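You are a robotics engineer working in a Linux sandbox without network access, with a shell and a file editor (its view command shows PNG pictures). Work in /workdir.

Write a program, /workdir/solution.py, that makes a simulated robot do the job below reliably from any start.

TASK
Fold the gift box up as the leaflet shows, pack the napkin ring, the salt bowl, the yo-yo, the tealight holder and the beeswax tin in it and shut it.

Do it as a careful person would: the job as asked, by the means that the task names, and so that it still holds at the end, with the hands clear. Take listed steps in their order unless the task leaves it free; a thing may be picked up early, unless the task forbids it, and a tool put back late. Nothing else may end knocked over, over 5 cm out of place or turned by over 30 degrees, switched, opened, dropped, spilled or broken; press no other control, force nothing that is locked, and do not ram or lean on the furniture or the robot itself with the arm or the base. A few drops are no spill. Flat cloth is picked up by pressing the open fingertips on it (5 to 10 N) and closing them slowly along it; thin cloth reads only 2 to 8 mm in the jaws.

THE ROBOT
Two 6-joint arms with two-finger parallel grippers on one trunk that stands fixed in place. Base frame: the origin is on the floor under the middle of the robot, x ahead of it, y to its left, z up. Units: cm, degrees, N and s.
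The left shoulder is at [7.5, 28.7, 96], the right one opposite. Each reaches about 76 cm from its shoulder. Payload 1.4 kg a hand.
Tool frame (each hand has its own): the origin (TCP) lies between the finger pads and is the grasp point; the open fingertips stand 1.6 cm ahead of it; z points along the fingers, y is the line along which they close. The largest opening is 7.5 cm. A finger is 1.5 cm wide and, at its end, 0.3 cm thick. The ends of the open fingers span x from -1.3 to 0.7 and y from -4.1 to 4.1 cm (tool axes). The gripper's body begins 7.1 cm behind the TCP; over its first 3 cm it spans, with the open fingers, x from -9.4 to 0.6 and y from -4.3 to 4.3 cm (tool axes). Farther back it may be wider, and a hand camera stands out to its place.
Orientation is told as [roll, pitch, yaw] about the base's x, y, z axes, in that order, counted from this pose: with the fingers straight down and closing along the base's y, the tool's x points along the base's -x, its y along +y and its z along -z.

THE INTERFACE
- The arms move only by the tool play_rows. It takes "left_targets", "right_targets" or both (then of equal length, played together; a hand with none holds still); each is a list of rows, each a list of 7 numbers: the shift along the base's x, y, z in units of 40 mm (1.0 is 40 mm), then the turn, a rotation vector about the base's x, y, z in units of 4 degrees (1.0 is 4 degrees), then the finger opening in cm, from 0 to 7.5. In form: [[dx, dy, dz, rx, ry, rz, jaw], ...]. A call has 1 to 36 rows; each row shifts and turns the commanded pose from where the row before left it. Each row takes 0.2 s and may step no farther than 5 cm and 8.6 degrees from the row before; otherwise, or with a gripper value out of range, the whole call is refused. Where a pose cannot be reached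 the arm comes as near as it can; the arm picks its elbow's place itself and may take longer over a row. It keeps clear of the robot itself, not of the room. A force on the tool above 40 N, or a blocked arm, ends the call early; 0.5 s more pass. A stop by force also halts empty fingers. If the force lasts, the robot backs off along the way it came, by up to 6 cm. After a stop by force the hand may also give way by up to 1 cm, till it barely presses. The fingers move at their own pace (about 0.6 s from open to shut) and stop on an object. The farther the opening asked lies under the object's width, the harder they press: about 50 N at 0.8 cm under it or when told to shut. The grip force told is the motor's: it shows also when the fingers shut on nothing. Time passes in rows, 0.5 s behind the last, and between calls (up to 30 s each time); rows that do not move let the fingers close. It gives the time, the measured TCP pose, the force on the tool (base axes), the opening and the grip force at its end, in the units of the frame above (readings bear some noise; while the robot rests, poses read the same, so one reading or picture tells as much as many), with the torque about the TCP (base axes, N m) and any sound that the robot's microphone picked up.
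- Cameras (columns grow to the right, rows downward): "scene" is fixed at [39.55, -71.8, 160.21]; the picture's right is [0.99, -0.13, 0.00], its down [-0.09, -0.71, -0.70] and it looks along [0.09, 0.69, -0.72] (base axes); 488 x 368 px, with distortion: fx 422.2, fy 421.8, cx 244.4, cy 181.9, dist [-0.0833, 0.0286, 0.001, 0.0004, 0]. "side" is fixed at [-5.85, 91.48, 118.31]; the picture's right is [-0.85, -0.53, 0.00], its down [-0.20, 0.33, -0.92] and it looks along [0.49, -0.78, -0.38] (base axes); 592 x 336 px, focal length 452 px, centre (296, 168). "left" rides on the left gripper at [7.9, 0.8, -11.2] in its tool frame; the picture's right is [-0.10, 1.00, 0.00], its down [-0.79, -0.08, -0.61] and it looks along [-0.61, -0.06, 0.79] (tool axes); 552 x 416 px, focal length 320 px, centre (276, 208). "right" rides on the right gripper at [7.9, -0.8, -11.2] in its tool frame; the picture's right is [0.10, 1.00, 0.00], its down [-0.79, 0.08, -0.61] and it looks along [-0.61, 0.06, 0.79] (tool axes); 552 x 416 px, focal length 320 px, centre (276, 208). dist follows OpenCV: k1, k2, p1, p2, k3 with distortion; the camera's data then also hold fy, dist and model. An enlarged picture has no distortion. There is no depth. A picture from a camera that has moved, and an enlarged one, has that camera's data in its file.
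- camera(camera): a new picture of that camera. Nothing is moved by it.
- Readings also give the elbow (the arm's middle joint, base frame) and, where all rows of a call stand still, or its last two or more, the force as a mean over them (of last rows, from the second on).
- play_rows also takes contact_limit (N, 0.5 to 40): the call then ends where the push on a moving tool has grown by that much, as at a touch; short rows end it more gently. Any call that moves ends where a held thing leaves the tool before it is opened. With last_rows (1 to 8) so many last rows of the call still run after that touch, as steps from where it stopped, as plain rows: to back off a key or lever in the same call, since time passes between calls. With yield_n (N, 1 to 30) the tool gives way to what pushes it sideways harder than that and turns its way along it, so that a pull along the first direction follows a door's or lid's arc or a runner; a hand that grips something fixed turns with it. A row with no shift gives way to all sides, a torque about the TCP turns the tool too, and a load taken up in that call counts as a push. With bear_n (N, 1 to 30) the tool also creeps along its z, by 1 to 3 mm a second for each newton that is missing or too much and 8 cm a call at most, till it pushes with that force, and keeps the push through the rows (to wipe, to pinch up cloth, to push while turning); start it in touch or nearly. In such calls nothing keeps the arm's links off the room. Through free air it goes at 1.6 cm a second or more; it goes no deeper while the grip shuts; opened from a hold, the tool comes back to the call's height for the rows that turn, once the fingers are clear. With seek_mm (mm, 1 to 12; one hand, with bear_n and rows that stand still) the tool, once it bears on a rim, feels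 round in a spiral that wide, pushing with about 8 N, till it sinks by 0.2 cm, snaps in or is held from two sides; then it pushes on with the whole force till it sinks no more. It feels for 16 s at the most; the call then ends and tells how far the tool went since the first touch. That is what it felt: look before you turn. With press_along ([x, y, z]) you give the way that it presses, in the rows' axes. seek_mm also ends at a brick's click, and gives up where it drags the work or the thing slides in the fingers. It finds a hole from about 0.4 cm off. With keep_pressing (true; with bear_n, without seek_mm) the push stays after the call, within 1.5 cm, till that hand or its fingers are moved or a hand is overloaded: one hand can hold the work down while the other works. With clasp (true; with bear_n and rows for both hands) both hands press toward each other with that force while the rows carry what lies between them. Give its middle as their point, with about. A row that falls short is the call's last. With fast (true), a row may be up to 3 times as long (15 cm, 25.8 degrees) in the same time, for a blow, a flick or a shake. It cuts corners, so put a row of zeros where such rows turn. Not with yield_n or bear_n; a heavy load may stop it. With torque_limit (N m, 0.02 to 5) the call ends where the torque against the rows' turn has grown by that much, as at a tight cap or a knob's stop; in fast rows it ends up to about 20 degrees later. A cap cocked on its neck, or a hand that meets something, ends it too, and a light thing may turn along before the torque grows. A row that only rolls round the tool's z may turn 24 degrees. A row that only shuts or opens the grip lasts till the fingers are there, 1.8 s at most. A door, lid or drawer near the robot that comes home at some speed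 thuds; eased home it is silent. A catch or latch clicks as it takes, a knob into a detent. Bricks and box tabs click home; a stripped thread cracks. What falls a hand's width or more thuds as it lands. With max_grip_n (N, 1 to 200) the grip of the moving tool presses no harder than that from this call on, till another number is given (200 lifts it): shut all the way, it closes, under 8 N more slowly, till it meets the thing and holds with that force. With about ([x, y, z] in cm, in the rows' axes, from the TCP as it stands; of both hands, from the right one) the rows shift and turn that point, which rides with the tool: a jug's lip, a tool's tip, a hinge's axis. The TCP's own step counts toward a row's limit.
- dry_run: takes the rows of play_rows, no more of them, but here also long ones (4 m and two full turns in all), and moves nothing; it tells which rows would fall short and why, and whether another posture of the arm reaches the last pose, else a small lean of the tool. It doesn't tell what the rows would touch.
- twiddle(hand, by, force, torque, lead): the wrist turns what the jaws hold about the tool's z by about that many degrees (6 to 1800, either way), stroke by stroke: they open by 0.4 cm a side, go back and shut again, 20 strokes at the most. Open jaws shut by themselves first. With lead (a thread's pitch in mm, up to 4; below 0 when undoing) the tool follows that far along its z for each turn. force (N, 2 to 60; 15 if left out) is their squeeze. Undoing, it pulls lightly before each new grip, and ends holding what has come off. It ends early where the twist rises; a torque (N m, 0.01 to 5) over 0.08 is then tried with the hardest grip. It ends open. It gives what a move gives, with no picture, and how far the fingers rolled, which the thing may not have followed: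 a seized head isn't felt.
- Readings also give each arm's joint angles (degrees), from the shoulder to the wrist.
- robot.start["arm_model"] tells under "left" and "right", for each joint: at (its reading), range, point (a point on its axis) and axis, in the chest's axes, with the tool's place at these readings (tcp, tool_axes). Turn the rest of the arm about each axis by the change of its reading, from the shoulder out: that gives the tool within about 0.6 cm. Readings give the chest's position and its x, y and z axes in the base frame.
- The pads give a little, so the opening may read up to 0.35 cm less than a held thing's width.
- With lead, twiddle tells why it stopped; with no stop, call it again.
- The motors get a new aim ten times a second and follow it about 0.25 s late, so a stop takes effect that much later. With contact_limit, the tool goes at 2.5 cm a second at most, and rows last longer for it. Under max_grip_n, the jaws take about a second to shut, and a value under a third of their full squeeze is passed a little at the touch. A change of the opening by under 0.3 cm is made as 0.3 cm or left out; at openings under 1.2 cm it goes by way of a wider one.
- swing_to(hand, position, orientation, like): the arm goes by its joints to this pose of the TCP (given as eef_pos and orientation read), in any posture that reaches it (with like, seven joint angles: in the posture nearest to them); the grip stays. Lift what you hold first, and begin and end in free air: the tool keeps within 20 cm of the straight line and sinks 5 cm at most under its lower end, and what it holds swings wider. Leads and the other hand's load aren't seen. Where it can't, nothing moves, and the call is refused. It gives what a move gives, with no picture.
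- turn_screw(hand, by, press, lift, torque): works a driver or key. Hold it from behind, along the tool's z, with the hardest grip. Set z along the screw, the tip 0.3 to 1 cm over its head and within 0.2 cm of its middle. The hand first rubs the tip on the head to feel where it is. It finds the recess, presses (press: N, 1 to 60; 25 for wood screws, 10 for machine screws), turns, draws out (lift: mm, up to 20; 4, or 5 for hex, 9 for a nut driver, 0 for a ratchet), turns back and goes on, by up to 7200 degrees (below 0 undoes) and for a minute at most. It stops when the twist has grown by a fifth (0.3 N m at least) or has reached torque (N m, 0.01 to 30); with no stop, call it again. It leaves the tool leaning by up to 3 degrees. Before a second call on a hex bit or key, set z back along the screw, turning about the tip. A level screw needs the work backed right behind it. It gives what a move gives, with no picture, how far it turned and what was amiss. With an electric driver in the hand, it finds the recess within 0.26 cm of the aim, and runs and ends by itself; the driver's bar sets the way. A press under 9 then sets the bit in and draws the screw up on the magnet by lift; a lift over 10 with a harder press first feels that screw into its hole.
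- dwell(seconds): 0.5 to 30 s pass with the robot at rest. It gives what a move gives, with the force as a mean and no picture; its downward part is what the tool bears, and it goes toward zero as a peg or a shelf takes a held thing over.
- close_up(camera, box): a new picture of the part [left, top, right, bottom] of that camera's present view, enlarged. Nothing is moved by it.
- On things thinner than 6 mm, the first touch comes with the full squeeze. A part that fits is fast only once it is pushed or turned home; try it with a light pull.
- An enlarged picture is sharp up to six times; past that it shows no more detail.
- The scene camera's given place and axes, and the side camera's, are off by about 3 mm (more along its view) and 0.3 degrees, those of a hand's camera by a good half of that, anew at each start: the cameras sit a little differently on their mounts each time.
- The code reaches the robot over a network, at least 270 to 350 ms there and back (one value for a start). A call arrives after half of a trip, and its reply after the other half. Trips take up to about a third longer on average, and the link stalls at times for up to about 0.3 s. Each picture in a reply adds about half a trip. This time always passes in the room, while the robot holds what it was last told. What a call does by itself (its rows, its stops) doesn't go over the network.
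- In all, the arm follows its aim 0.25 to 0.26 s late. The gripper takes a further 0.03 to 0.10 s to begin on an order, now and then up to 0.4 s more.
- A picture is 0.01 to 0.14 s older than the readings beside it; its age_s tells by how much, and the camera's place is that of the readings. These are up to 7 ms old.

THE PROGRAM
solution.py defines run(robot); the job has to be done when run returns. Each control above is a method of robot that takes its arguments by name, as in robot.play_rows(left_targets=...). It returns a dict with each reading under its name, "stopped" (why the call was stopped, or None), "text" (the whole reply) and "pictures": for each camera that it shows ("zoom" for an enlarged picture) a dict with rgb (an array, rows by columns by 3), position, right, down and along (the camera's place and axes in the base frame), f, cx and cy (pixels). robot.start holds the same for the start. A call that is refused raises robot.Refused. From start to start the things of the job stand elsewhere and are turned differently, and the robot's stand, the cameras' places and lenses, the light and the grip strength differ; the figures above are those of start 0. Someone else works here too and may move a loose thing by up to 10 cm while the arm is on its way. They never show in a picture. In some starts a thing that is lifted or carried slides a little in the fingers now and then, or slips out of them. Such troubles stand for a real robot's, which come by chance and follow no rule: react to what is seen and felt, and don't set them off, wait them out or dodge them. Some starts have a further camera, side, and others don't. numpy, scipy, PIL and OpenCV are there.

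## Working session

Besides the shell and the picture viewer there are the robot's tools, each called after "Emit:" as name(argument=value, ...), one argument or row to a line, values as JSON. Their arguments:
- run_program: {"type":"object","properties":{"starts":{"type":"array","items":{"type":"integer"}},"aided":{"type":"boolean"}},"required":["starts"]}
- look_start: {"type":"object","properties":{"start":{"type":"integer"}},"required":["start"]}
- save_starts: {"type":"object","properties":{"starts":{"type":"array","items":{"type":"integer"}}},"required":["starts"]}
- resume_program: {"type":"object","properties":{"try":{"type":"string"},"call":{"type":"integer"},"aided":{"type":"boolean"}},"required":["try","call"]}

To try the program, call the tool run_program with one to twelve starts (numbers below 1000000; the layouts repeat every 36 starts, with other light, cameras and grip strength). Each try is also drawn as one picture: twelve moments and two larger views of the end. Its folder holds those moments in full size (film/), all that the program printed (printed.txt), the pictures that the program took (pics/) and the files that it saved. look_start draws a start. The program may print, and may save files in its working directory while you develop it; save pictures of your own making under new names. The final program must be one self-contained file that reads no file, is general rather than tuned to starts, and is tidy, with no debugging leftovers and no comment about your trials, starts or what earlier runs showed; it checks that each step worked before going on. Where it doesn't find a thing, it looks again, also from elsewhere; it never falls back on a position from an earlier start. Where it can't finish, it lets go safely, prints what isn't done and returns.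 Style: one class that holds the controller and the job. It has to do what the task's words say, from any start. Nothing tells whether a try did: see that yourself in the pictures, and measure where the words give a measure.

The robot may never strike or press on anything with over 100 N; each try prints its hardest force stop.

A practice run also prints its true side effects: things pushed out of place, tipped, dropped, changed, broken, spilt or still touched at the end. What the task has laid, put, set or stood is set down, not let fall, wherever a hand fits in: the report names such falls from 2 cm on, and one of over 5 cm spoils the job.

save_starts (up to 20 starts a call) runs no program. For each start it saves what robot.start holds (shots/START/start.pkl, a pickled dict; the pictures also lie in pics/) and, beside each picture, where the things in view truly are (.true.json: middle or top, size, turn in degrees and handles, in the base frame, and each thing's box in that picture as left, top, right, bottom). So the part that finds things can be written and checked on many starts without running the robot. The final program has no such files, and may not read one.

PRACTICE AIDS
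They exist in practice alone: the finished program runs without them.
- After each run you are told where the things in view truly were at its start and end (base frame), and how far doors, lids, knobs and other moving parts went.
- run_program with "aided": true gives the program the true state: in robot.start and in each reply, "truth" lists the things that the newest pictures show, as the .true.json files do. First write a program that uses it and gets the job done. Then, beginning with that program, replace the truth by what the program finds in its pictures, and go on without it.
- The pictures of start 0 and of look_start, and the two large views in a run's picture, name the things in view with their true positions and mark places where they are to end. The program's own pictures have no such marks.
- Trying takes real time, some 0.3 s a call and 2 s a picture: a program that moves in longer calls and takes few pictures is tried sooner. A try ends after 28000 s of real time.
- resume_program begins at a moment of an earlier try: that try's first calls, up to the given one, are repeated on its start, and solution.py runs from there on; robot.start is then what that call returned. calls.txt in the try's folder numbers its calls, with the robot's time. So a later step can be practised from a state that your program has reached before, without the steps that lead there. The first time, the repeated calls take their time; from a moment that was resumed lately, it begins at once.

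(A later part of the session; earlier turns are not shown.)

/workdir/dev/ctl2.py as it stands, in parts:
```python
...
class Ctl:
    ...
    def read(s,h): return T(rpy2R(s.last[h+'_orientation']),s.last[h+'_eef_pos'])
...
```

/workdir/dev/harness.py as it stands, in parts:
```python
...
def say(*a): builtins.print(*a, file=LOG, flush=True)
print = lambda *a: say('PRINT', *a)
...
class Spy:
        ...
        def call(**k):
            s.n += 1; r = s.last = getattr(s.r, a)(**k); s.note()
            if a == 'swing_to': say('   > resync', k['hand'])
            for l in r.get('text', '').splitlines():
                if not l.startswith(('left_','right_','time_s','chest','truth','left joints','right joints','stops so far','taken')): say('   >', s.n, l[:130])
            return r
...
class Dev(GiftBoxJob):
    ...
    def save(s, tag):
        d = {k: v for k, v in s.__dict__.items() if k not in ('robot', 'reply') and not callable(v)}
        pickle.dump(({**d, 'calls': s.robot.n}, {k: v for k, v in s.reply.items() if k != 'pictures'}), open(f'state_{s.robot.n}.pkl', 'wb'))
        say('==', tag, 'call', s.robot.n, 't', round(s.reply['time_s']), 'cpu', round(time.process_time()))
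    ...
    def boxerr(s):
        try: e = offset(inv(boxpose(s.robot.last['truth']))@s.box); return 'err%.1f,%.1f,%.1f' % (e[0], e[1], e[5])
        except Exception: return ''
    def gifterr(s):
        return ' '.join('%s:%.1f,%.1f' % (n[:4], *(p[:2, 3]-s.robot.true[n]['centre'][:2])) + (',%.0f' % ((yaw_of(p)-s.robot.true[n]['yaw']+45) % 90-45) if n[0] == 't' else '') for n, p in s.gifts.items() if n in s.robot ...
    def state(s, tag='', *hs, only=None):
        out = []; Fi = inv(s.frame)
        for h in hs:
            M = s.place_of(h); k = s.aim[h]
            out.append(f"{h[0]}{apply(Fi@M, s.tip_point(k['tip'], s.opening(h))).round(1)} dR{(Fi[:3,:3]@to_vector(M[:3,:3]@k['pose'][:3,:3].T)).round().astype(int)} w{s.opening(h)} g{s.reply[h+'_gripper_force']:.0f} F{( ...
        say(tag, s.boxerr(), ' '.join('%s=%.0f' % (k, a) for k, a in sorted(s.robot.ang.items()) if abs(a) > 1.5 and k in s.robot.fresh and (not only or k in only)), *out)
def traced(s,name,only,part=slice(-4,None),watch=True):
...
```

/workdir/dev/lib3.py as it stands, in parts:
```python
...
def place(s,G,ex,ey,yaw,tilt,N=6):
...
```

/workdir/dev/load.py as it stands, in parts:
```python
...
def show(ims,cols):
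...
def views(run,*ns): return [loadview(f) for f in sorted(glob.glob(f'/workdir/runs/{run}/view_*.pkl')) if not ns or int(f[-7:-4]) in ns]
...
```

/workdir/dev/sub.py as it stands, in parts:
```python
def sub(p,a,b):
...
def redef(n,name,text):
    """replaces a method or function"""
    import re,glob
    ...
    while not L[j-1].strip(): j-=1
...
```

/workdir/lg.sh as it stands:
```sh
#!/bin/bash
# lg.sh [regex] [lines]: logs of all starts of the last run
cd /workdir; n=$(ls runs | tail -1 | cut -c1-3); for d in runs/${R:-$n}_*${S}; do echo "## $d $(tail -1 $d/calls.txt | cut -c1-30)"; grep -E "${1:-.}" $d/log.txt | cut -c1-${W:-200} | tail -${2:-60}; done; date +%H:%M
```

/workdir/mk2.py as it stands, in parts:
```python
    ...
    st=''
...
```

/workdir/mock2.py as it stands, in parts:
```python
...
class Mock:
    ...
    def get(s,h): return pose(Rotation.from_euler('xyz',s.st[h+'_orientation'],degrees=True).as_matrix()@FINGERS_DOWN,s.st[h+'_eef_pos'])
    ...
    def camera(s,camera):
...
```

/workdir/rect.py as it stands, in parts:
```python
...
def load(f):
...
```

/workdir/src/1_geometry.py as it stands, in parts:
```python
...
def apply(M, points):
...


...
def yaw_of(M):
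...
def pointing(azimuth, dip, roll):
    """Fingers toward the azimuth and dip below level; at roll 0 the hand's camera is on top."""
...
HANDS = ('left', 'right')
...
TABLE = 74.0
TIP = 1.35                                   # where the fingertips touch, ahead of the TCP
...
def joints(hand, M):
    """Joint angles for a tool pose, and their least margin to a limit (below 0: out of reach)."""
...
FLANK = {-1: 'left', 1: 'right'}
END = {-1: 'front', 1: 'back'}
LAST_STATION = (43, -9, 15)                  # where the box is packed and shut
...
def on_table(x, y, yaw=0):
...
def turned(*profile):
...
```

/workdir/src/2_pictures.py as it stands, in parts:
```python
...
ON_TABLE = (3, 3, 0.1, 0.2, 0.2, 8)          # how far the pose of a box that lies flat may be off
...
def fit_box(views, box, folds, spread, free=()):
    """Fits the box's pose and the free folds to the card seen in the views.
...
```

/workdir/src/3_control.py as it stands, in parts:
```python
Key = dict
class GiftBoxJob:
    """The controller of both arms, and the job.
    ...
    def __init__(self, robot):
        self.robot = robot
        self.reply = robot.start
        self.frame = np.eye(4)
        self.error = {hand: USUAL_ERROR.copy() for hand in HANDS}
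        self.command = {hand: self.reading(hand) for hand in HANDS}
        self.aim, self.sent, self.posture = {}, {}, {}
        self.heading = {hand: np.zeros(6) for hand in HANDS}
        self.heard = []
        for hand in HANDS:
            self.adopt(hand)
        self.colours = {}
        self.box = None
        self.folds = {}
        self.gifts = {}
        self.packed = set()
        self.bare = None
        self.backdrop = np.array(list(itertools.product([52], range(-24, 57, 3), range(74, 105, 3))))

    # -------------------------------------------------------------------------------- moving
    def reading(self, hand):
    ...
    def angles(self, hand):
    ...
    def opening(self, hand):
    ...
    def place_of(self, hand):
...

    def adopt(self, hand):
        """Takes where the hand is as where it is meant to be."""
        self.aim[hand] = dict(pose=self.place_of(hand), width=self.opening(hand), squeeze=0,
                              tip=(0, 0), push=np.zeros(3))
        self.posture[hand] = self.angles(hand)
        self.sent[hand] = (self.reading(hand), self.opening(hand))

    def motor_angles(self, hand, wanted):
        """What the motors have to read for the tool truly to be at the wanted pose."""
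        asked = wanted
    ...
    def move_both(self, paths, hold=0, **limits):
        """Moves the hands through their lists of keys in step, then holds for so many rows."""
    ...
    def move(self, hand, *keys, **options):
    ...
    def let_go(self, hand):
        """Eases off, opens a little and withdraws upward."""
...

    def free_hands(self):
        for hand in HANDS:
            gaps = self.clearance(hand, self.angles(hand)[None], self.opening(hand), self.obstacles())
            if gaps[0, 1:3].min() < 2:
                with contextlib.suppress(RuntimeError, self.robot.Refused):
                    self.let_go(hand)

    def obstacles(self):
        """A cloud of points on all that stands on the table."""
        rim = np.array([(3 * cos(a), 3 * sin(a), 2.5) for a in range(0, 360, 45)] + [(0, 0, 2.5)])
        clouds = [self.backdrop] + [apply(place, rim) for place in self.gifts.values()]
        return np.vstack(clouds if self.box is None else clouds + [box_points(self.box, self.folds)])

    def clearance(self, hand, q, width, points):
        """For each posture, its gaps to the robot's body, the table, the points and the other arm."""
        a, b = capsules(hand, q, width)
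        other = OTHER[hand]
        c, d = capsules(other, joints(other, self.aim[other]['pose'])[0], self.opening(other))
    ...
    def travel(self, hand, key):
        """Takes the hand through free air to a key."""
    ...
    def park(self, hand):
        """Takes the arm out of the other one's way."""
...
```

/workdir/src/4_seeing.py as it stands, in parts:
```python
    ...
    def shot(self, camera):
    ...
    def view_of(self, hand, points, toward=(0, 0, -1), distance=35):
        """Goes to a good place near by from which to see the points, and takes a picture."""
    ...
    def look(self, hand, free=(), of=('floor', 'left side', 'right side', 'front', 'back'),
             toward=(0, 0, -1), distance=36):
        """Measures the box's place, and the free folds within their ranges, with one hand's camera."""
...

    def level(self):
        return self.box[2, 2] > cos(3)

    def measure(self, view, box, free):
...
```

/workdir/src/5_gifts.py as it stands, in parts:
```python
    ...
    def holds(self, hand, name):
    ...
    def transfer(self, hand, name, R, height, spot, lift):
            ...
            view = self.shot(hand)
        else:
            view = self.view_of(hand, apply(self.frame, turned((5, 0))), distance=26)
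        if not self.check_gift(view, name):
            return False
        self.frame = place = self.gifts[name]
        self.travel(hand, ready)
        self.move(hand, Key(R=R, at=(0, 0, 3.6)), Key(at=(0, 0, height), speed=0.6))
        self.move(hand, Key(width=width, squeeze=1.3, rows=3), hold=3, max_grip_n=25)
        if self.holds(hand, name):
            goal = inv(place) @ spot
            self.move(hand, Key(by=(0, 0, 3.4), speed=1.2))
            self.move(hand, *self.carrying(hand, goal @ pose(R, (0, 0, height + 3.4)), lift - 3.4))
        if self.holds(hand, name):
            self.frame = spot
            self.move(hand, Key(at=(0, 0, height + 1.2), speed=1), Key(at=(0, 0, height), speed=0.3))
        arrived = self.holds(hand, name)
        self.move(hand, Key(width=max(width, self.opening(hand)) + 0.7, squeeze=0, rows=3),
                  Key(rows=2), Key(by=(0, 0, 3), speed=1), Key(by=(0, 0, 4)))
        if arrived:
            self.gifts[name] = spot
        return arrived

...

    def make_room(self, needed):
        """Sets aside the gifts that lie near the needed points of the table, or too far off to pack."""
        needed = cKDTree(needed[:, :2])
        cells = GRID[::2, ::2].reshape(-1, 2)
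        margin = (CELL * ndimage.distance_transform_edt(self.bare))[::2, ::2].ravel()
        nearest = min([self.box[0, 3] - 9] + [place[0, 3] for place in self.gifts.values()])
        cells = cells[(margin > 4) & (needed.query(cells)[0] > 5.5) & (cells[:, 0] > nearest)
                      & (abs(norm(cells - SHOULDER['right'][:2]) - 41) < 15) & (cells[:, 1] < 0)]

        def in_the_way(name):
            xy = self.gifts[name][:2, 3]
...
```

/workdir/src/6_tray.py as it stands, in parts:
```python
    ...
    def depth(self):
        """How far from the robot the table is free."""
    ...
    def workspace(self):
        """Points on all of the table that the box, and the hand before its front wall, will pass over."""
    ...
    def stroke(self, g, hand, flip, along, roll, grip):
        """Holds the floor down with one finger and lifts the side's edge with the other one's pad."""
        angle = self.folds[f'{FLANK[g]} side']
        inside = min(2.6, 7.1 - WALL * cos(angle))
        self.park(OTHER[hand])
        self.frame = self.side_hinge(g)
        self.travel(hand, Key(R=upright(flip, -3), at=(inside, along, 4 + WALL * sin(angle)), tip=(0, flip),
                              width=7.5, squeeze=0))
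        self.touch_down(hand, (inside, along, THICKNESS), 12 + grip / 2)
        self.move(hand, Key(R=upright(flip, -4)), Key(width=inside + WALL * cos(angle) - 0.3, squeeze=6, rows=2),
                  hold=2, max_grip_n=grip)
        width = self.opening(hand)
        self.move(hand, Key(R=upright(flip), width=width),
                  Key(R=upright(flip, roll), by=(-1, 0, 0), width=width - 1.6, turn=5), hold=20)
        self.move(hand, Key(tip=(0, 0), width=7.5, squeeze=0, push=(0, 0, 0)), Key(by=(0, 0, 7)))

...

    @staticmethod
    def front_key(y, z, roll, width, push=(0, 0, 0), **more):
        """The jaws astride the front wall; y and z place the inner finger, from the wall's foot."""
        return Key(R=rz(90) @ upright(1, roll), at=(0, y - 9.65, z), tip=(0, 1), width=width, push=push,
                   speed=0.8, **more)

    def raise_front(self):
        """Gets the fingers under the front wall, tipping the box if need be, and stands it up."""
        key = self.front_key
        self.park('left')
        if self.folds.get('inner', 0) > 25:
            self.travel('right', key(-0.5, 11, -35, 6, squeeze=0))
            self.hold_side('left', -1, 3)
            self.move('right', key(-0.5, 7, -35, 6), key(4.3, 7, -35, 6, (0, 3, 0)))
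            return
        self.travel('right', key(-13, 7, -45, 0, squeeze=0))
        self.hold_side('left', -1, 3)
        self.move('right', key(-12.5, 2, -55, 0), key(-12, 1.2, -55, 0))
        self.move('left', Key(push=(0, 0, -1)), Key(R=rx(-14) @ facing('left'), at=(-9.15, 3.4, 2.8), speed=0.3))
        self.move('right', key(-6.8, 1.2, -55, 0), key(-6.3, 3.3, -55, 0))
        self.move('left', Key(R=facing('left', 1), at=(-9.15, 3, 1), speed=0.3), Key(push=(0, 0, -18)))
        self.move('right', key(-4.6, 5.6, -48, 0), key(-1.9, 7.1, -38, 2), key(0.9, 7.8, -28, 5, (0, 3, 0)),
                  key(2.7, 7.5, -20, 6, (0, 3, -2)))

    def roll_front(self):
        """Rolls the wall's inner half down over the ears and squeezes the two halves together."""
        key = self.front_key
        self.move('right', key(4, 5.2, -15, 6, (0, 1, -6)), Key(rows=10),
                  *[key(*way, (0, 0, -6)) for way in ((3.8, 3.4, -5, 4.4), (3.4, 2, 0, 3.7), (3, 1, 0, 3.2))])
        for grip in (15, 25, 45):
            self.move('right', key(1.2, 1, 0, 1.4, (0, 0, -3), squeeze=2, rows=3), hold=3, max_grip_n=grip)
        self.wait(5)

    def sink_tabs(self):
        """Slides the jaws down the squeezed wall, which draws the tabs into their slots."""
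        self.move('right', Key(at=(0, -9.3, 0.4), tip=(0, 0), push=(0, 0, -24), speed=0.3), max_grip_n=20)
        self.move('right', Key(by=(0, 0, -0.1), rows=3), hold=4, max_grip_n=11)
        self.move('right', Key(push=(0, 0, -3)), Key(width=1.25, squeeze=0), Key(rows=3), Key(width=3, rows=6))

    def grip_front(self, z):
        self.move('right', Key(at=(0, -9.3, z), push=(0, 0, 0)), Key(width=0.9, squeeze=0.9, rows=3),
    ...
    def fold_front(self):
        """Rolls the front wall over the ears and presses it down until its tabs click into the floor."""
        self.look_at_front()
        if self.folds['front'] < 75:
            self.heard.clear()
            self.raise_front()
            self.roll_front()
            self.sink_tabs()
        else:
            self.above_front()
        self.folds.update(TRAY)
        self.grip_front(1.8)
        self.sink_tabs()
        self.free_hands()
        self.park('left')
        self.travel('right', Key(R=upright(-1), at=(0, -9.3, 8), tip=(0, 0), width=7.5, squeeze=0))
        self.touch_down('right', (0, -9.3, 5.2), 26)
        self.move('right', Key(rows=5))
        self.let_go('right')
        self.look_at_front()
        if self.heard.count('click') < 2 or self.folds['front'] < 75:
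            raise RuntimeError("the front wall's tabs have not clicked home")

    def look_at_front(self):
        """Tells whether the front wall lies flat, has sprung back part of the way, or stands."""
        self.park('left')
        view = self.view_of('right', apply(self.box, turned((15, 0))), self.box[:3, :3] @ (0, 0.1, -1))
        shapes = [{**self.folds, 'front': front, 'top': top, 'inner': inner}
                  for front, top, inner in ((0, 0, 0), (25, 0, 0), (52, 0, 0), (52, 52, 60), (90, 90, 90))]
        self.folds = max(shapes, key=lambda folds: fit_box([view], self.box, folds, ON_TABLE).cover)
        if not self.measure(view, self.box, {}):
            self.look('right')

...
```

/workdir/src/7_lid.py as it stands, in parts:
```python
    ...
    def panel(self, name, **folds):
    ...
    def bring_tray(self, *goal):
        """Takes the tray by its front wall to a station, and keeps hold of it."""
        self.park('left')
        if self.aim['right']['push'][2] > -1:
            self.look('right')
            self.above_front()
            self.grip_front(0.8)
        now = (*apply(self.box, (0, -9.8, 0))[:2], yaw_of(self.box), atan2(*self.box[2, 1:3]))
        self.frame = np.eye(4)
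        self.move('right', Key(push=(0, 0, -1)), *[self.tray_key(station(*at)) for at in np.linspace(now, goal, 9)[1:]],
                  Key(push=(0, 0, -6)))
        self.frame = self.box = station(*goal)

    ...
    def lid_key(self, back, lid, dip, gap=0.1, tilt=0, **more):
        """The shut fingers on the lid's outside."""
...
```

Emit:
resume_program(
  try="080_start34",
  call=203,
  aided=true,
)

```text
start 34: the program ran to its end; ended at 1492 s after 242 calls; force stops 1, the hardest at 45 N; side effects: gift box lid is still touched; picture: runs/086_start34/film.png
truly, at the start (base frame, cm): gift box middle [30.5, 22.1, 74.1], turned 14.0 degrees; napkin ring middle [19.9, 2.6, 75.2], turned 120.0 degrees; gift box inside top [30.5, 22.2, 74.3], turned 14.0 degrees; salt bowl middle [23.5, -9.3, 75.2], turned 3.0 degrees; yo-yo middle [32.8, -10.8, 75.2], turned 165.0 degrees; tealight holder middle [46.5, -9.6, 75.2], turned -17.0 degrees; beeswax tin middle [43.3, -22.1, 75.0], turned -99.0 degrees; gift box front wall middle [33.4, 10.3, 74.1], turned to -0.0 degrees (shut 90.0, open 0.0); gift box wall top middle [34.1, 7.6, 74.1], turned to -0.0 degrees (shut 90.0, open 0.0); gift box inner wall middle [34.8, 4.9, 74.1], turned to 0.0 degrees (shut 90.0, open 0.0); gift box left front ear middle [22.2, 7.4, 74.1], turned to -0.0 degrees (shut 90.0, open 0.0); gift box right front ear middle [44.7, 13.0, 74.1], turned to -0.0 degrees (shut 90.0, open 0.0); gift box left side middle [19.2, 19.2, 74.1], turned to 0.0 degrees (shut 90.0, open 0.0); gift box right side middle [41.8, 24.9, 74.1], turned to 0.0 degrees (shut 90.0, open 0.0); gift box back wall middle [27.6, 33.8, 74.1], turned to -0.0 degrees (shut 90.0, open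 0.0); gift box left back ear middle [16.3, 31.0, 74.1], turned to 0.0 degrees (shut 90.0, open 0.0)
truly, at the end (base frame, cm): gift box middle [41.9, -2.5, 74.1], turned 14.0 degrees; napkin ring middle [41.3, -2.6, 75.5], turned 106.0 degrees; gift box inside top [41.8, -2.4, 74.3], turned 14.0 degrees; salt bowl middle [38.1, -7.9, 75.5], turned -31.0 degrees; yo-yo middle [44.8, 2.7, 75.5], turned 178.0 degrees; tealight holder middle [35.9, 0.6, 75.5], turned 14.0 degrees; beeswax tin middle [46.9, -5.8, 75.3], turned -87.0 degrees; gift box lid middle [40.5, 3.2, 86.1], turned to 57.4 degrees (shut 90.0, open 0.0); gift box wall top middle [44.1, -11.6, 79.1], turned to 87.9 degrees (shut 90.0, open 0.0); gift box lid flap middle [42.2, -4.1, 93.3], turned to 54.8 degrees (shut 90.0, open 0.0); gift box front wall middle [44.1, -11.9, 76.6], turned to 89.4 degrees (shut 90.0, open 0.0); gift box inner wall middle [44.0, -11.2, 76.7], turned to 91.3 degrees (shut 90.0, open 0.0); gift box left lid wing middle [32.6, -0.5, 85.2], turned to 94.7 degrees (shut 90.0, open 0.0); gift box right front ear middle [50.1, -10.1, 76.6], turned to 89.6 degrees (shut 90.0, open 0.0); gift box left front ear middle [38.0, -13.1, 76.6], turned to 89.6 degrees (shut 90.0, open 0.0); gift box right lid wing middle [49.2, 3.5, 85.2], turned to 95.0 degrees (shut 90.0, open 0.0)
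truly, parts that move: gift box front wall turns from 90 (shut) to 0 (open) degrees: -0 at the start, -0 to 91.3 on the way, 89.4 at the end; gift box wall top turns from 90 (shut) to 0 (open) degrees: -0 at the start, -0 to 97.6 on the way, 87.9 at the end; gift box inner wall turns from 90 (shut) to 0 (open) degrees: 0 at the start, 0 to 109.7 on the way, 91.3 at the end; gift box left front ear turns from 90 (shut) to 0 (open) degrees: -0 at the start, -13.6 to 151.6 on the way, 89.6 at the end; gift box right front ear turns from 90 (shut) to 0 (open) degrees: -0 at the start, -6.5 to 156 on the way, 89.6 at the end; gift box left side turns from 90 (shut) to 0 (open) degrees: 0 at the start, 0 to 141.1 on the way, 89.2 at the end; gift box right side turns from 90 (shut) to 0 (open) degrees: 0 at the start, 0 to 137.7 on the way, 89.2 at the end; gift box back wall turns from 90 (shut) to 0 (open) degrees: -0 at the start, -0.1 to 91.4 on the way, 39.8 at the end
```

```bash
cd /workdir && ./lg.sh '^[^ ]|>|err.* FL' 
```

```text
## runs/086_start34 445 1491.9 s play_rows
fold_ear -1 -1 152/84w0.0F1 89/84w0.0F1
fold_ear -1 1 153/84w0.0F2 90/84w0.0F3
fold_ear 1 -1 156/83w0.0F3 92/83w0.0F0
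fold_ear 1 1 154/84w0.0F2 90/84w0.0F1
== ears call 255 t 834 cpu 3
raise_front 2/0/0w0.0F1 25/8/7w0.2F15 91/32/11w5.9F6
roll_front 90/98/53w3.2F5 89/97/62w2.6F2 89/83/82w2.1F2 90/71/109w0.8F2
sink_tabs 90/71/109w0.9F24 90/71/109w0.9F24 90/70/109w3.0F4
   > 278 heard: click, click
   > 278 stopped in row 2 (right hand): the force on the tool passed its limit at 45 N (the readings are from after the stop); the commande
sink_tabs 90/76/104w0.9F26
PRINT fold_front: stopped in row 2 (right hand): the force on the tool passed its limit at 45 N (the readings are from after the stop)
sink_tabs 90/81/100w0.9F27 90/81/100w0.9F27 90/80/99w3.0F5
== front call 295 t 972 cpu 8
fold_back -0w0.2F10 91w0.2F20 34w0.2F14 32w3.2F2
== back call 307 t 1024 cpu 9
   > 329 stopped in row 6 (left hand): the held thing left the tool; the commanded pose is now the measured one
fold_wing -1 82w7.5F0 121w4.2F1 159w1.8F1 95w7.5F1
   > 352 stopped in row 7 (left hand): the held thing left the tool; the commanded pose is now the measured one
fold_wing 1 82w7.5F1 120w4.3F3 160w1.7F2 95w7.5F2
== wings call 358 t 1224 cpu 15
 look 363 l 0.95 (40.1,0.6,7) err-0.2,-0.2,0.2 BW=30/32 FL=-4/-5
 look 371 l 0.87 (40.1,0.7,7) err-0.3,-0.2,-0.2 BW=30/32 FL=70/69
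fold_flap 118w0.2F1 69w2.5F1 69w5.0F1
== flap call 371 t 1272 cpu 17
crease_lid ?/22w0.1F3 ?/8w0.1F2 ?/8w3.9F3
== lid call 380 t 1312 cpu 17
transfer right napkin ring 0.6 7 w4.3F2 w4.3F1 w4.3F4 w4.3F2 w5.2F2
transfer right tealight holder 0.6 7 w5.3F2 w5.3F1 w5.3F3 w5.3F3 w6.1F3
transfer right salt bowl 0.6 7 w5.0F2 w5.0F6 w5.0F3 w5.0F2 w5.9F1
transfer right yo-yo 0.6 7 w5.1F3 w5.1F3 w5.1F1 w5.1F2 w5.9F1
transfer right beeswax tin 0.6 7 w4.9F2 w4.9F1 w4.9F4 w4.9F3 w5.7F1
napk:-0.1,0.0 teal:-0.1,0.0,-0 salt:-0.3,-0.1 yo-y:-0.1,0.1 bees:-0.1,-0.1
== pack call 432 t 1445 cpu 22
shut ?/68/69w0.1F1 ?/77/116w0.1F5 ?/79/70w0.0F4 ?/89/34w0.0F6 ?/57/55w0.1F2
 err-0.7,1.7,1.4 FL=55 FW=89 IW=91 LFE=90 LID=57 LW=95 RFE=90 RW=95 WT=88
== shut call 445 t 1492 cpu 23
17:37
```

```bash
cd /workdir && cat > dev/g3.py <<'E'
def experiment(robot):
    self=s=Dev(robot)
    def st(t,h='right'): s.reply={**s.reply}; s.robot.camera(camera='right'); s.state(t,h,only=['BW','LID','FL'])
    def tuck(y, z, push):
        return Key(R=pointing(85, 45, 270), at=(0, y, z), push=(0, push, 0), speed=0.5)
    self.look('right', {'back': (25, 55), 'lid': (0, 30)})
    self.travel('right', Key(tuck(-16, 8, 0), tip=(0, 0), width=0, squeeze=0))
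    self.move('left', Key(width=0, squeeze=0))
    self.travel('left', self.lid_key(self.folds['back'], self.folds['lid'], 25, 2.5))
    way = ((45, 12, 25), (58, 18, 35), (72, 22, 45), (85, 28, 45), *((90, lid, 45) for lid in (40, 50, 60, 70)))
    self.move('left', *[self.lid_key(*at, speed=1) for at in way], hold=20)
    self.folds.update(back=90, lid=71)
    self.measure(self.shot('right'), self.box, {'lid':(60,80)}); s.save('over')
    for l,y,z,f,F in ((70, -12, 7, 0,0), (70, -10.3, 7, 0,0), (70, -9.3, 6.6, 2,0), (70, -8, 6.4, 4,0), (73, -7.8, 5.8, 4,0),(77, -7.8, 5.5, 4,2), (81, -7.9, 5.5, 4,5), (84, -8.1, 5.5, 3,6), (86, -8.8, 5.7, 0,4)):
        self.move_both({'left': [self.lid_key(90, l, 45, speed=0.5,push=(0,0,-F))], 'right': [tuck(y,z,f)]}); st((l,y))
    self.move('right', Key(push=(0, 0, 0), by=(0, -1, 0.5)), Key(by=(0, -6, 2))); st('off','left')
    self.move('left', self.lid_key(90, 89, 45, speed=0.3), Key(push=(0, 0, -6)), hold=3); st('home','left')
    self.move('left', Key(push=(0, 0, 0)), Key(by=(0, 5, 10))); st('free')
E
python3 mk2.py g3 086 432 && G='TIGHT|rror|mock|PRINT' python3 mock2.py 34
```

```text
mock 34 calls 32 time 1512
```

Emit:
resume_program(
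  try="086_start34",
  call=432,
  aided=true,
)

```text
start 34: the program ran to its end; ended at 1504 s after 32 calls; force stops 1, the hardest at 45 N; side effects: none; picture: runs/087_start34/film.png
truly, at the start (base frame, cm): gift box middle [30.5, 22.1, 74.1], turned 14.0 degrees; napkin ring middle [19.9, 2.6, 75.2], turned 120.0 degrees; gift box inside top [30.5, 22.2, 74.3], turned 14.0 degrees; salt bowl middle [23.5, -9.3, 75.2], turned 3.0 degrees; yo-yo middle [32.8, -10.8, 75.2], turned 165.0 degrees; tealight holder middle [46.5, -9.6, 75.2], turned -17.0 degrees; beeswax tin middle [43.3, -22.1, 75.0], turned -99.0 degrees; gift box front wall middle [33.4, 10.3, 74.1], turned to -0.0 degrees (shut 90.0, open 0.0); gift box wall top middle [34.1, 7.6, 74.1], turned to -0.0 degrees (shut 90.0, open 0.0); gift box inner wall middle [34.8, 4.9, 74.1], turned to 0.0 degrees (shut 90.0, open 0.0); gift box left front ear middle [22.2, 7.4, 74.1], turned to -0.0 degrees (shut 90.0, open 0.0); gift box right front ear middle [44.7, 13.0, 74.1], turned to -0.0 degrees (shut 90.0, open 0.0); gift box left side middle [19.2, 19.2, 74.1], turned to 0.0 degrees (shut 90.0, open 0.0); gift box right side middle [41.8, 24.9, 74.1], turned to 0.0 degrees (shut 90.0, open 0.0); gift box back wall middle [27.6, 33.8, 74.1], turned to -0.0 degrees (shut 90.0, open 0.0); gift box left back ear middle [16.3, 31.0, 74.1], turned to 0.0 degrees (shut 90.0, open 0.0)
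truly, at the end (base frame, cm): gift box middle [41.7, -2.2, 74.1], turned 14.0 degrees; napkin ring middle [41.1, -2.2, 75.5], turned 106.0 degrees; gift box inside top [41.7, -2.0, 74.3], turned 14.0 degrees; salt bowl middle [37.9, -7.5, 75.5], turned -30.0 degrees; yo-yo middle [44.5, 3.2, 75.5], turned 179.0 degrees; tealight holder middle [35.7, 1.0, 75.5], turned 14.0 degrees; beeswax tin middle [46.7, -5.3, 75.3], turned -86.0 degrees; gift box wall top middle [44.0, -11.3, 79.1], turned to 87.9 degrees (shut 90.0, open 0.0); gift box front wall middle [44.1, -11.6, 76.6], turned to 89.4 degrees (shut 90.0, open 0.0); gift box inner wall middle [43.9, -10.9, 76.7], turned to 91.3 degrees (shut 90.0, open 0.0); gift box lid flap middle [43.8, -10.4, 76.4], turned to 85.3 degrees (shut 90.0, open 0.0); gift box right front ear middle [50.0, -9.7, 76.6], turned to 89.6 degrees (shut 90.0, open 0.0); gift box left front ear middle [37.9, -12.8, 76.6], turned to 89.6 degrees (shut 90.0, open 0.0); gift box lid middle [41.5, -1.5, 78.7], turned to 94.4 degrees (shut 90.0, open 0.0); gift box back wall middle [39.3, 7.3, 76.6], turned to 87.6 degrees (shut 90.0, open 0.0); gift box left back ear middle [33.2, 5.3, 76.6], turned to 89.6 degrees (shut 90.0, open 0.0)
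truly, parts that move: gift box front wall turns from 90 (shut) to 0 (open) degrees: -0 at the start, -0 to 91.3 on the way, 89.4 at the end; gift box wall top turns from 90 (shut) to 0 (open) degrees: -0 at the start, -0 to 97.6 on the way, 87.9 at the end; gift box inner wall turns from 90 (shut) to 0 (open) degrees: 0 at the start, 0 to 109.7 on the way, 91.3 at the end; gift box left front ear turns from 90 (shut) to 0 (open) degrees: -0 at the start, -0.8 to 151.6 on the way, 89.6 at the end; gift box right front ear turns from 90 (shut) to 0 (open) degrees: -0 at the start, -0.9 to 156 on the way, 89.6 at the end; gift box left side turns from 90 (shut) to 0 (open) degrees: 0 at the start, 0 to 92 on the way, 89.2 at the end; gift box right side turns from 90 (shut) to 0 (open) degrees: 0 at the start, 0 to 90.5 on the way, 89.6 at the end; gift box back wall turns from 90 (shut) to 0 (open) degrees: -0 at the start, -0.1 to 91.4 on the way, 87.6 at the end
```

```bash
cd /workdir && ./lg.sh
```

```text
## runs/087_start34 464 1503.9 s camera
 look 434 r 0.95 (40.6,-0.1,15) err-0.2,-0.3,-0.3 BW=39/40 LID=8/8
 look 440 r 0.74 (41.2,-0.1,17) err0.4,0.4,0.9 LID=70/69
== over call 440 t 1477 cpu 2
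(70, -12) err0.4,0.4,0.9 FL=69 LID=69 r[  0.1 -12.    6.9] dR[0 0 0] w0.0 g0 F[-2  0  0]
(70, -10.3) err0.4,0.4,0.9 FL=69 LID=69 r[ -0.  -10.2   6.8] dR[0 0 0] w0.0 g0 F[ 2 -1  0]
(70, -9.3) err0.4,0.4,0.9 FL=74 LID=69 r[-0.1 -9.2  6.6] dR[0 0 0] w0.0 g0 F[ 1 -4 -2]
(70, -8) err0.4,0.4,0.9 FL=102 LID=68 r[-0.  -7.5  6.1] dR[0 0 1] w0.0 g0 F[ 4 -3 -2]
(73, -7.8) err0.4,0.4,0.9 FL=106 LID=70 r[-0.1 -7.2  5.5] dR[0 0 1] w0.0 g0 F[ 4 -2 -2]
(77, -7.8) err0.3,0.4,1.9 FL=108 LID=72 r[-0.1 -7.2  4.7] dR[0 0 1] w0.0 g0 F[ 0 -3 -3]
(81, -7.9) err0.3,0.5,1.9 FL=107 LID=73 r[-0.1 -7.4  4.5] dR[0 0 1] w0.0 g0 F[ 0 -1  0]
(84, -8.1) err0.2,0.9,1.9 FL=112 LID=75 r[ 0.  -7.9  4.4] dR[-1 -1  1] w0.0 g0 F[-3  0  1]
(86, -8.8) err0.2,1.5,1.9 FL=118 LID=79 r[-0.1 -8.9  4.5] dR[-1  0  1] w0.0 g0 F[1 1 0]
off err0.0,2.2,2.7 FL=90 LID=88 l[ 0.2 -2.9  6.3] dR[0 0 0] w0.04 g0 F[0 0 2]
home err0.0,2.2,2.7 FL=85 LID=94 l[ 0.  -2.6  4.9] dR[1 0 0] w0.02 g0 F[1 1 7]
free err0.0,2.2,2.9 BW=88 FL=85 LID=94 r[  0.1 -15.9   7.9] dR[0 0 0] w0.0 g0 F[-1  1  0]
18:01
```

```bash
cd /workdir && cat > dev/g3.py <<'E'
def experiment(robot):
    self=s=Dev(robot); DY,DZ=0,0
    def st(t,*h): s.robot.camera(camera='right'); s.state(t,*h,only=['BW','LID','FL'])
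    def tuck(y, z, push=0, up=0):
        return Key(R=pointing(85, 55, 270), at=(0, y+DY, z+DZ), push=(0, push, up), speed=0.5)
    self.look('right', {'lid': (60, 80)}, toward=(0.3,0.5,-1))
    self.travel('right', tuck(-13, 7.5)); s.save('ready')
    for l,F,*r in ((70,0, -10.3, 7.4), (70,0, -9.3, 7.1, 2), (70,0, -7.6, 7, 4, 1), (74,2, -7.4, 6, 4,2),(77,5, -7.5, 5.6, 4,4), (80,8, -8, 6, 3,5), (83,8, -8.5, 6.3, 3,5)):
        self.move_both({'left': [self.lid_key(90, l, 45, speed=0.5,push=(0,0,-F))], 'right': [tuck(*r)]}); st(l,'right')
    self.move('right', Key(push=(0, 0, 0), by=(0, -1, 0.5)), Key(by=(0, -6, 2))); st('off','left')
    self.move('left', self.lid_key(90, 89, 45, speed=0.3), Key(push=(0, 0, -6)), hold=3); st('home','left')
    self.move('left', Key(push=(0, 0, 0)), Key(by=(0, 5, 10))); st('free')
E
python3 mk2.py g3 087 440 && G='TIGHT|rror|mock|PRINT' python3 mock2.py 34
```

```text
mock 34 calls 23 time 1519
```

Emit:
resume_program(
  try="087_start34",
  call=440,
  aided=true,
)

```text
start 34: the program ran to its end; ended at 1511 s after 23 calls; force stops 0; side effects: none; picture: runs/088_start34/film.png
truly, at the start (base frame, cm): gift box middle [30.5, 22.1, 74.1], turned 14.0 degrees; napkin ring middle [19.9, 2.6, 75.2], turned 120.0 degrees; gift box inside top [30.5, 22.2, 74.3], turned 14.0 degrees; salt bowl middle [23.5, -9.3, 75.2], turned 3.0 degrees; yo-yo middle [32.8, -10.8, 75.2], turned 165.0 degrees; tealight holder middle [46.5, -9.6, 75.2], turned -17.0 degrees; beeswax tin middle [43.3, -22.1, 75.0], turned -99.0 degrees; gift box front wall middle [33.4, 10.3, 74.1], turned to -0.0 degrees (shut 90.0, open 0.0); gift box wall top middle [34.1, 7.6, 74.1], turned to -0.0 degrees (shut 90.0, open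 0.0); gift box inner wall middle [34.8, 4.9, 74.1], turned to 0.0 degrees (shut 90.0, open 0.0); gift box left front ear middle [22.2, 7.4, 74.1], turned to -0.0 degrees (shut 90.0, open 0.0); gift box right front ear middle [44.7, 13.0, 74.1], turned to -0.0 degrees (shut 90.0, open 0.0); gift box left side middle [19.2, 19.2, 74.1], turned to 0.0 degrees (shut 90.0, open 0.0); gift box right side middle [41.8, 24.9, 74.1], turned to 0.0 degrees (shut 90.0, open 0.0); gift box back wall middle [27.6, 33.8, 74.1], turned to -0.0 degrees (shut 90.0, open 0.0); gift box left back ear middle [16.3, 31.0, 74.1], turned to 0.0 degrees (shut 90.0, open 0.0)
truly, at the end (base frame, cm): gift box wall top middle [43.5, -9.9, 79.1], turned to 87.8 degrees (shut 90.0, open 0.0); gift box front wall middle [43.6, -10.2, 76.6], turned to 89.4 degrees (shut 90.0, open 0.0); gift box lid flap middle [43.3, -9.1, 77.3], turned to 87.8 degrees (shut 90.0, open 0.0); gift box inner wall middle [43.4, -9.5, 76.7], turned to 91.4 degrees (shut 90.0, open 0.0); gift box lid middle [40.9, -0.2, 79.2], turned to 91.7 degrees (shut 90.0, open 0.0); gift box back wall middle [38.5, 8.6, 76.6], turned to 87.4 degrees (shut 90.0, open 0.0); gift box right lid wing middle [49.2, 1.7, 77.3], turned to 95.0 degrees (shut 90.0, open 0.0); gift box right back ear middle [44.8, 9.9, 76.6], turned to 89.4 degrees (shut 90.0, open 0.0); gift box left side middle [32.2, -3.2, 76.6], turned to 89.6 degrees (shut 90.0, open 0.0); gift box right side middle [49.9, 1.6, 76.6], turned to 89.6 degrees (shut 90.0, open 0.0); leaflet middle [66.4, 21.1, 87.3], turned -90.0 degrees
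truly, parts that move: gift box front wall turns from 90 (shut) to 0 (open) degrees: -0 at the start, -0 to 89.4 on the way, 89.4 at the end; gift box wall top turns from 90 (shut) to 0 (open) degrees: -0 at the start, -0 to 87.9 on the way, 87.8 at the end; gift box inner wall turns from 90 (shut) to 0 (open) degrees: 0 at the start, 0 to 91.4 on the way, 91.4 at the end; gift box left front ear turns from 90 (shut) to 0 (open) degrees: -0 at the start, -0 to -0 on the way, -0 at the end; gift box right front ear turns from 90 (shut) to 0 (open) degrees: -0 at the start, -0 to 89.6 on the way, 89.6 at the end; gift box left side turns from 90 (shut) to 0 (open) degrees: 0 at the start, 0 to 89.6 on the way, 89.6 at the end; gift box right side turns from 90 (shut) to 0 (open) degrees: 0 at the start, 0 to 89.6 on the way, 89.6 at the end; gift box back wall turns from 90 (shut) to 0 (open) degrees: -0 at the start, -0 to 90.5 on the way, 87.4 at the end
```

```bash
cd /workdir && ./lg.sh
```

```text
## runs/088_start34 463 1510.3 s camera
 look 442 r 0.90 (40.6,-0.5,15) err-0.4,0.1,-0.1 LID=70/69
== ready call 443 t 1488 cpu 1
70 err-0.4,0.1,-0.1 FL=69 LID=70 r[ -0.  -10.2   7.1] dR[0 0 0] w0.0 g0 F[2 0 0]
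70 err-0.4,0.1,-0.1 FL=81 LID=70 r[-0.1 -9.4  6.7] dR[0 0 0] w0.0 g0 F[ 1 -2 -1]
70 err-0.4,0.4,0.2 FL=117 LID=69 r[-0.1 -7.1  6.5] dR[0 0 1] w0.0 g0 F[ 1 -1 -3]
74 err-0.4,0.4,0.2 FL=126 LID=71 r[-0.1 -6.6  6. ] dR[1 0 0] w0.0 g0 F[-1 -1 -2]
77 err-0.4,0.4,0.2 FL=126 LID=73 r[-0.1 -6.7  5.9] dR[1 0 0] w0.0 g0 F[-3 -3 -7]
80 err-0.4,0.4,0.2 FL=124 LID=84 r[-0.1 -7.8  6.1] dR[1 0 1] w0.0 g0 F[-2 -3 -6]
83 err-0.4,0.4,0.2 FL=120 LID=86 r[-0.1 -8.4  5.9] dR[0 0 0] w0.0 g0 F[-4 -2 -6]
off err-0.4,0.4,0.2 BW=88 FL=85 LID=94 l[-0.  -1.6  5. ] dR[4 0 1] w0.04 g0 F[1 1 5]
home err-0.4,0.4,0.3 BW=90 FL=89 LID=92 l[-0.  -1.9  5. ] dR[2 0 1] w0.04 g0 F[-2  4  8]
free err-0.4,0.4,0.3 BW=87 FL=88 LID=92
18:05
```

```bash
cd /workdir && python3 - <<'E'
exec(open('/workdir/dev/load.py').read())
show([v['raw'] for v in views('087*',434)+views('088*',442,463)+views('086*',358)],2)
E
```

```text
(no output)
```

View /workdir/pics/m.png

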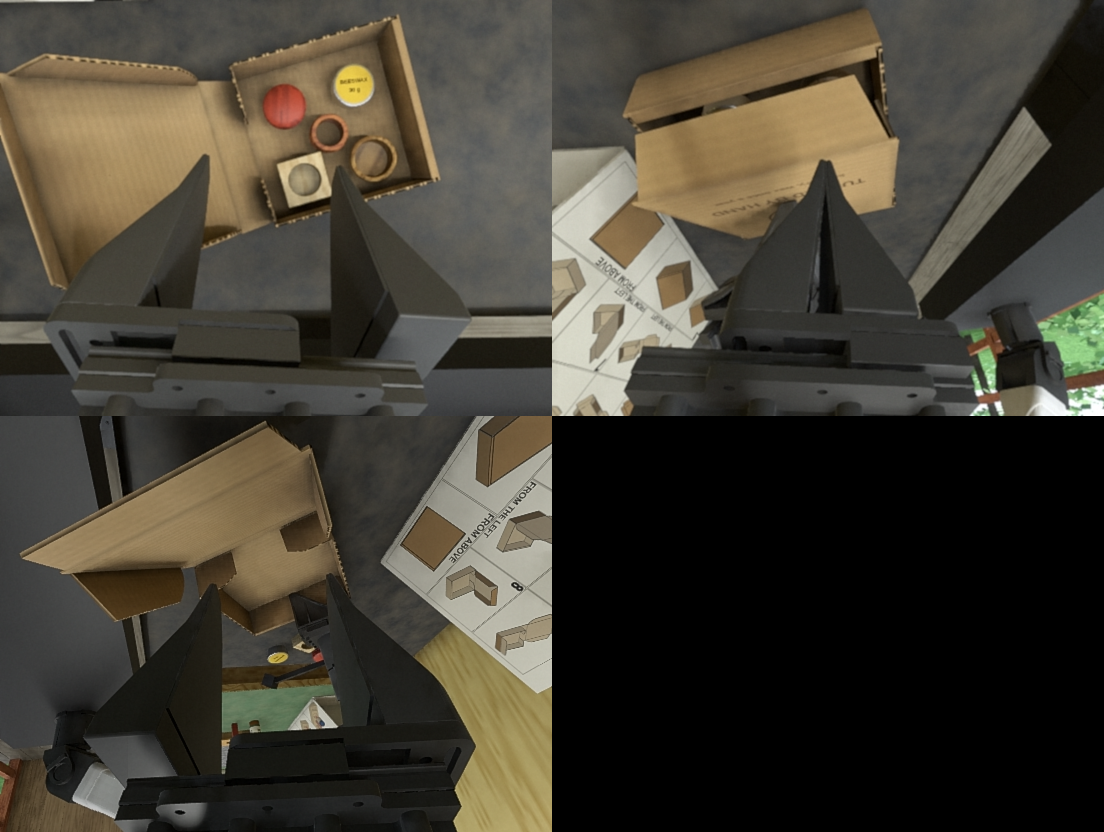

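```bash
cd /workdir && cat > /tmp/e.py <<'E'
exec(open('/workdir/dev/sub.py').read())
redef(7,'shut','''
    @staticmethod
    def tuck_key(y, z, inward=0, upward=0):
        return Key(R=pointing(85, 55, 270), at=(0, y, z), push=(0, inward, upward), tip=(0, 0), width=0,
                   squeeze=0, speed=0.5)

    def swing_lid(self):
        """Pushes the lid over from behind until its wings have entered the tray."""
        back, lid = self.folds['back'], self.folds['lid']
        way = [(45, 12, 25), (58, 18, 35), (72, 22, 45), (85, 28, 45), (90, 40, 45), (90, 50, 45), (90, 60, 45)]
        way = [(max(b, back), max(l, lid), dip if lid < 25 else 45) for b, l, dip in way] + [(90, 70, 45)]
        self.move('left', Key(width=0, squeeze=0))
        self.travel('left', self.lid_key(back, lid, way[0][2], 2.5))
        self.move('left', *[self.lid_key(*at, speed=1) for at in way], hold=10)
        self.folds.update(back=90, lid=70)

    def shut(self):
        """Swings the lid over with one hand, tucks the flap in with the other and presses the lid home."""
        self.park('left')
        self.move('right', Key(width=0, squeeze=0))
        self.look('right', {'back': (25, 90), 'lid': (0, 70)}, toward=(0.5, 0, -1))
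        self.travel('right', self.tuck_key(-17, 8))
        self.swing_lid()
        self.look('right', {'lid': (60, 80)}, toward=(0.3, 0.5, -1))
        _, y, z = apply(self.panel('flap'), (0, 36.97, 0))
        self.travel('right', self.tuck_key(y - 2.5, z - 0.8))
        way = ((70, 0, y, z - 0.9), (70, 0, -9.3, z - 1.2, 2), (70, 0, -7.6, 7, 4, 1), (74, 2, -7.5, 6, 4, 2),
               (77, 5, -7.6, 5.6, 4, 4), (80, 8, -8, 6, 3, 5), (82, 8, -8.7, 6.3, 3, 5))
        self.move_both({'left': [self.lid_key(90, at[0], 45, push=(0, 0, -at[1]), rows=4) for at in way],
                        'right': [self.tuck_key(*at[2:]) for at in way]}, hold=2)
        self.move('right', Key(push=(0, 0, 0), by=(0, -1, 0.5), rows=4), Key(by=(0, -6, 2)))
        self.move('left', self.lid_key(90, 89, 45, speed=0.3, push=(0, 0, -5)), hold=20)
        self.move('left', Key(push=(0, 0, 0)), *[self.lid_key(90, lid, 45, 2) for lid in range(85, 14, -10)])
        self.park('left')
        self.look_among('right', [dict(back=88, lid=92, flap=88), dict(back=88, lid=75, flap=70),
                                  dict(back=42, lid=57, flap=60)], (0.5, 0.2, -1))
        if self.folds['lid'] < 85:
            raise RuntimeError('the lid springs open')
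''')
redef(6,'look_at_front','''
    def look_at_front(self):
        """Tells whether the front wall lies flat, has sprung back part of the way, or stands."""
        self.park('left')
        shapes = (0, 0, 0), (25, 0, 0), (52, 0, 0), (52, 52, 60), (90, 90, 90)
        self.look_among('right', [dict(zip(('front', 'top', 'inner'), shape)) for shape in shapes])
''')
sub(4,"    def level(self):",'''    def look_among(self, hand, shapes, toward=(0, 0.1, -1)):
        """Finds out which of these sets of folds the box has, and measures its place."""
        view = self.view_of(hand, apply(self.box, turned((15, 0), (10, 8))), self.box[:3, :3] @ toward, 38)
        self.folds.update(max(shapes, key=lambda s: fit_box([view], self.box, {**self.folds, **s}, ON_TABLE).cover))
        if not self.measure(view, self.box, {}):
            self.look(hand)

    def level(self):''')
redef(6,'sink_tabs','''
    def sink_tabs(self):
        """Slides the jaws down the squeezed wall, which draws the tabs into their slots."""
        self.move('right', Key(tip=(0, 0), push=(0, 0, -5), rows=4), max_grip_n=15)
        self.move('right', Key(at=(0, -9.3, 0.7), push=(0, 0, -20), speed=0.15), hold=2, max_grip_n=11)
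        self.move('right', Key(push=(0, 0, -3)), Key(width=1.25, squeeze=0), Key(rows=3), Key(width=3, rows=6))
''')
redef(3,'adopt','''
    def adopt(self, hand):
        """Takes where the hand is as where it is meant to be; a grip is kept."""
        width = self.opening(hand)
        squeeze = 1.3 * (self.reply[hand + '_gripper_force'] > 4)
        self.aim[hand] = dict(pose=self.place_of(hand), width=width, squeeze=squeeze, tip=(0, 0), push=np.zeros(3))
        self.posture[hand] = self.angles(hand)
        self.sent[hand] = (self.reading(hand), max(width - squeeze, 0))
''')
redef(3,'free_hands','''
    def free_hands(self):
        """Sets down whatever is held, lets go of it and withdraws."""
        for hand in HANDS:
            with contextlib.suppress(RuntimeError, self.robot.Refused):
                if self.aim[hand]['squeeze'] and self.carrier == hand:
                    self.frame = np.eye(4)
                    height = self.place_of(hand)[2, 3] - TABLE - TIP
                    self.move(hand, Key(by=(0, 0, 0.5 - height), speed=0.4), contact_limit=6)
                elif hand == 'right' and self.box is not None and not self.level():
                    self.bring_tray(*LAST_STATION, 0)
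            with contextlib.suppress(RuntimeError, self.robot.Refused):
                q = joints(hand, self.place_of(hand))[0]
                if self.clearance(hand, q[None], self.opening(hand), self.obstacles())[0, 1:3].min() < 2:
                    self.let_go(hand)
        self.carrier = None
''')
sub(3,"        self.packed = set()\n","        self.packed = set()\n        self.carrier = None\n        self.tray_held = False\n")
sub(3,"        width = self.opening(hand)\n        self.move(hand, Key(push","        width = self.opening(hand)\n        self.tray_held &= hand == 'left'\n        self.move(hand, Key(push")
sub(3,"hand == 'right' and self.box is not None and not self.level()","hand == 'right' and self.tray_held")
sub(7,"if self.aim['right']['push'][2] > -1:","if not self.tray_held:\n            self.box = on_table(*self.box[:2, 3], yaw_of(self.box))")
sub(7,"            self.grip_front(0.8)\n","            self.grip_front(0.8)\n            self.tray_held = True\n")
sub(5,"        self.move(hand, Key(width=width, squeeze=1.3","        self.carrier = hand\n        self.move(hand, Key(width=width, squeeze=1.3")
sub(5,"        arrived = self.holds(hand, name)\n","        arrived, self.carrier = self.holds(hand, name), None\n")
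sub(5,"def make_room(self, needed):","def make_room(self):")
sub(5,"near the needed points of the table, or","where the box is to pass, or")
sub(5,"cKDTree(needed[:, :2])","cKDTree(self.workspace()[:, :2])")
redef(3,'attempt','')
E
python3 /tmp/e.py; cat > src/8_job.py <<'E'

    # ----------------------------------------------------------------------------------- the job

    def steps(self):
        """The steps in the leaflet's order: what is done, how often it may be tried, and the call."""
        yield 'finding the blank', 2, self.calibrate
        yield 'finding the gifts', 2, self.survey
        yield 'making room', 4, self.make_room
        yield 'raising the sides', 5, self.raise_sides
        for g, flank in FLANK.items():
            yield f'creasing the {flank} side', 3, self.crease_side, g
        for (g, flank), (e, end) in itertools.product(FLANK.items(), END.items()):
            yield f'folding the {flank} {end} ear', 3, self.fold_ear, g, e
        yield 'folding the front wall', 4, self.fold_front
        yield 'folding the back wall', 3, self.fold_back
        for g, flank in FLANK.items():
            yield f'folding the {flank} wing', 3, self.fold_wing, g
        yield 'folding the flap', 3, self.fold_flap
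        yield 'creasing the lid', 3, self.crease_lid
        yield 'packing the gifts', 4, self.pack
        yield 'shutting the lid', 4, self.shut

    def attempt(self, title, tries, step, *arguments):
        """Carries a step out; where it fails, frees the hands and begins again. Tells whether it worked."""
        for _ in range(tries):
            try:
                step(*arguments)
                return True
            except (RuntimeError, self.robot.Refused) as trouble:
                print(f'Trouble in {title}: {trouble}')
                self.free_hands()
        return False

    def work(self):
        undone = list(itertools.dropwhile(lambda step: self.attempt(*step), self.steps()))
        if undone:
            print('Not done: ' + ', '.join(step[0] for step in undone))
        else:
            print('The box is folded, packed and shut.')
E
cat > src/9_run.py <<'E'


def run(robot):
    GiftBoxJob(robot).work()
E
cat > dev/g2.py <<'E'
def experiment(robot):
    s=Dev(robot); done=getattr(s,'stepno',None) or {2:3,3:4,4:6,5:10,6:11,7:12,8:14,9:15,10:16,11:17}.get(getattr(s,'done',0),0)
    side=lambda g,*a:['LS' if g<0 else 'RS']; fw=lambda *a:['FW','WT','IW']
    traced(s,'stroke',side,slice(-2,None)); traced(s,'crease_side',side,slice(-5,-3)); traced(s,'slide_box',lambda *a:['LS','RS'],slice(1,2)); traced(s,'draw_nearer',lambda:[],slice(0))
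    traced(s,'fold_ear',lambda g,e:['LR'[g>0]+'FB'[e>0]+'E','LR'[g>0]+'S'],slice(5,7)); traced(s,'raise_front',fw,slice(-3,None)); traced(s,'roll_front',fw); traced(s,'sink_tabs',fw); traced(s,'fold_back',lambda:['BW'],slice(-4,-1))
    traced(s,'fold_wing',lambda g:['LR'[g>0]+'W'],slice(-5,-2)); traced(s,'fold_flap',lambda:['FL'],slice(-4,-2)); traced(s,'crease_lid',lambda:['BW','LID'],slice(-4,-2)); traced(s,'shut',lambda:['BW','LID','FL'],slice(-6,None))
    traced(s,'transfer',lambda *a:[],slice(-4,-1))
    for s.stepno,st in list(enumerate(s.steps(),1))[done:]:
        if not s.attempt(*st): say('GAVE UP',st[0]); return
        if s.stepno==1: say('cal',len(s.mis),s.mis.max().round(1),s.boxerr())
        if s.stepno in (2,17): say('gifts',s.gifterr(),'depth',s.depth())
        s.save(st[0])
    say('DONE',' '.join('%s=%.0f'%x for x in s.robot.ang.items()))
E
python3 mk2.py g2 && for n in 1 23; do N=20 G='TIGHT|rror|mock|PRINT|GAVE' python3 mock2.py $n; done
```

```text
PRINT Trouble in finding the blank: the right hand's pictures of the blank don't agree
Error KeyError('scene_orientation') [('attempt', 1760), ('calibrate', 1003), ('find_blank', 965), ('shot', 927), ('call', 1806), ('camera', 36), ('get', 20)]
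mock 1 calls 53 time 123
PRINT Trouble in making room: the right hand can't reach
PRINT Trouble in making room: the right hand can't reach
PRINT Trouble in making room: the right hand can't reach
PRINT Trouble in making room: the right hand can't reach
GAVE UP making room
mock 23 calls 152 time 330
```

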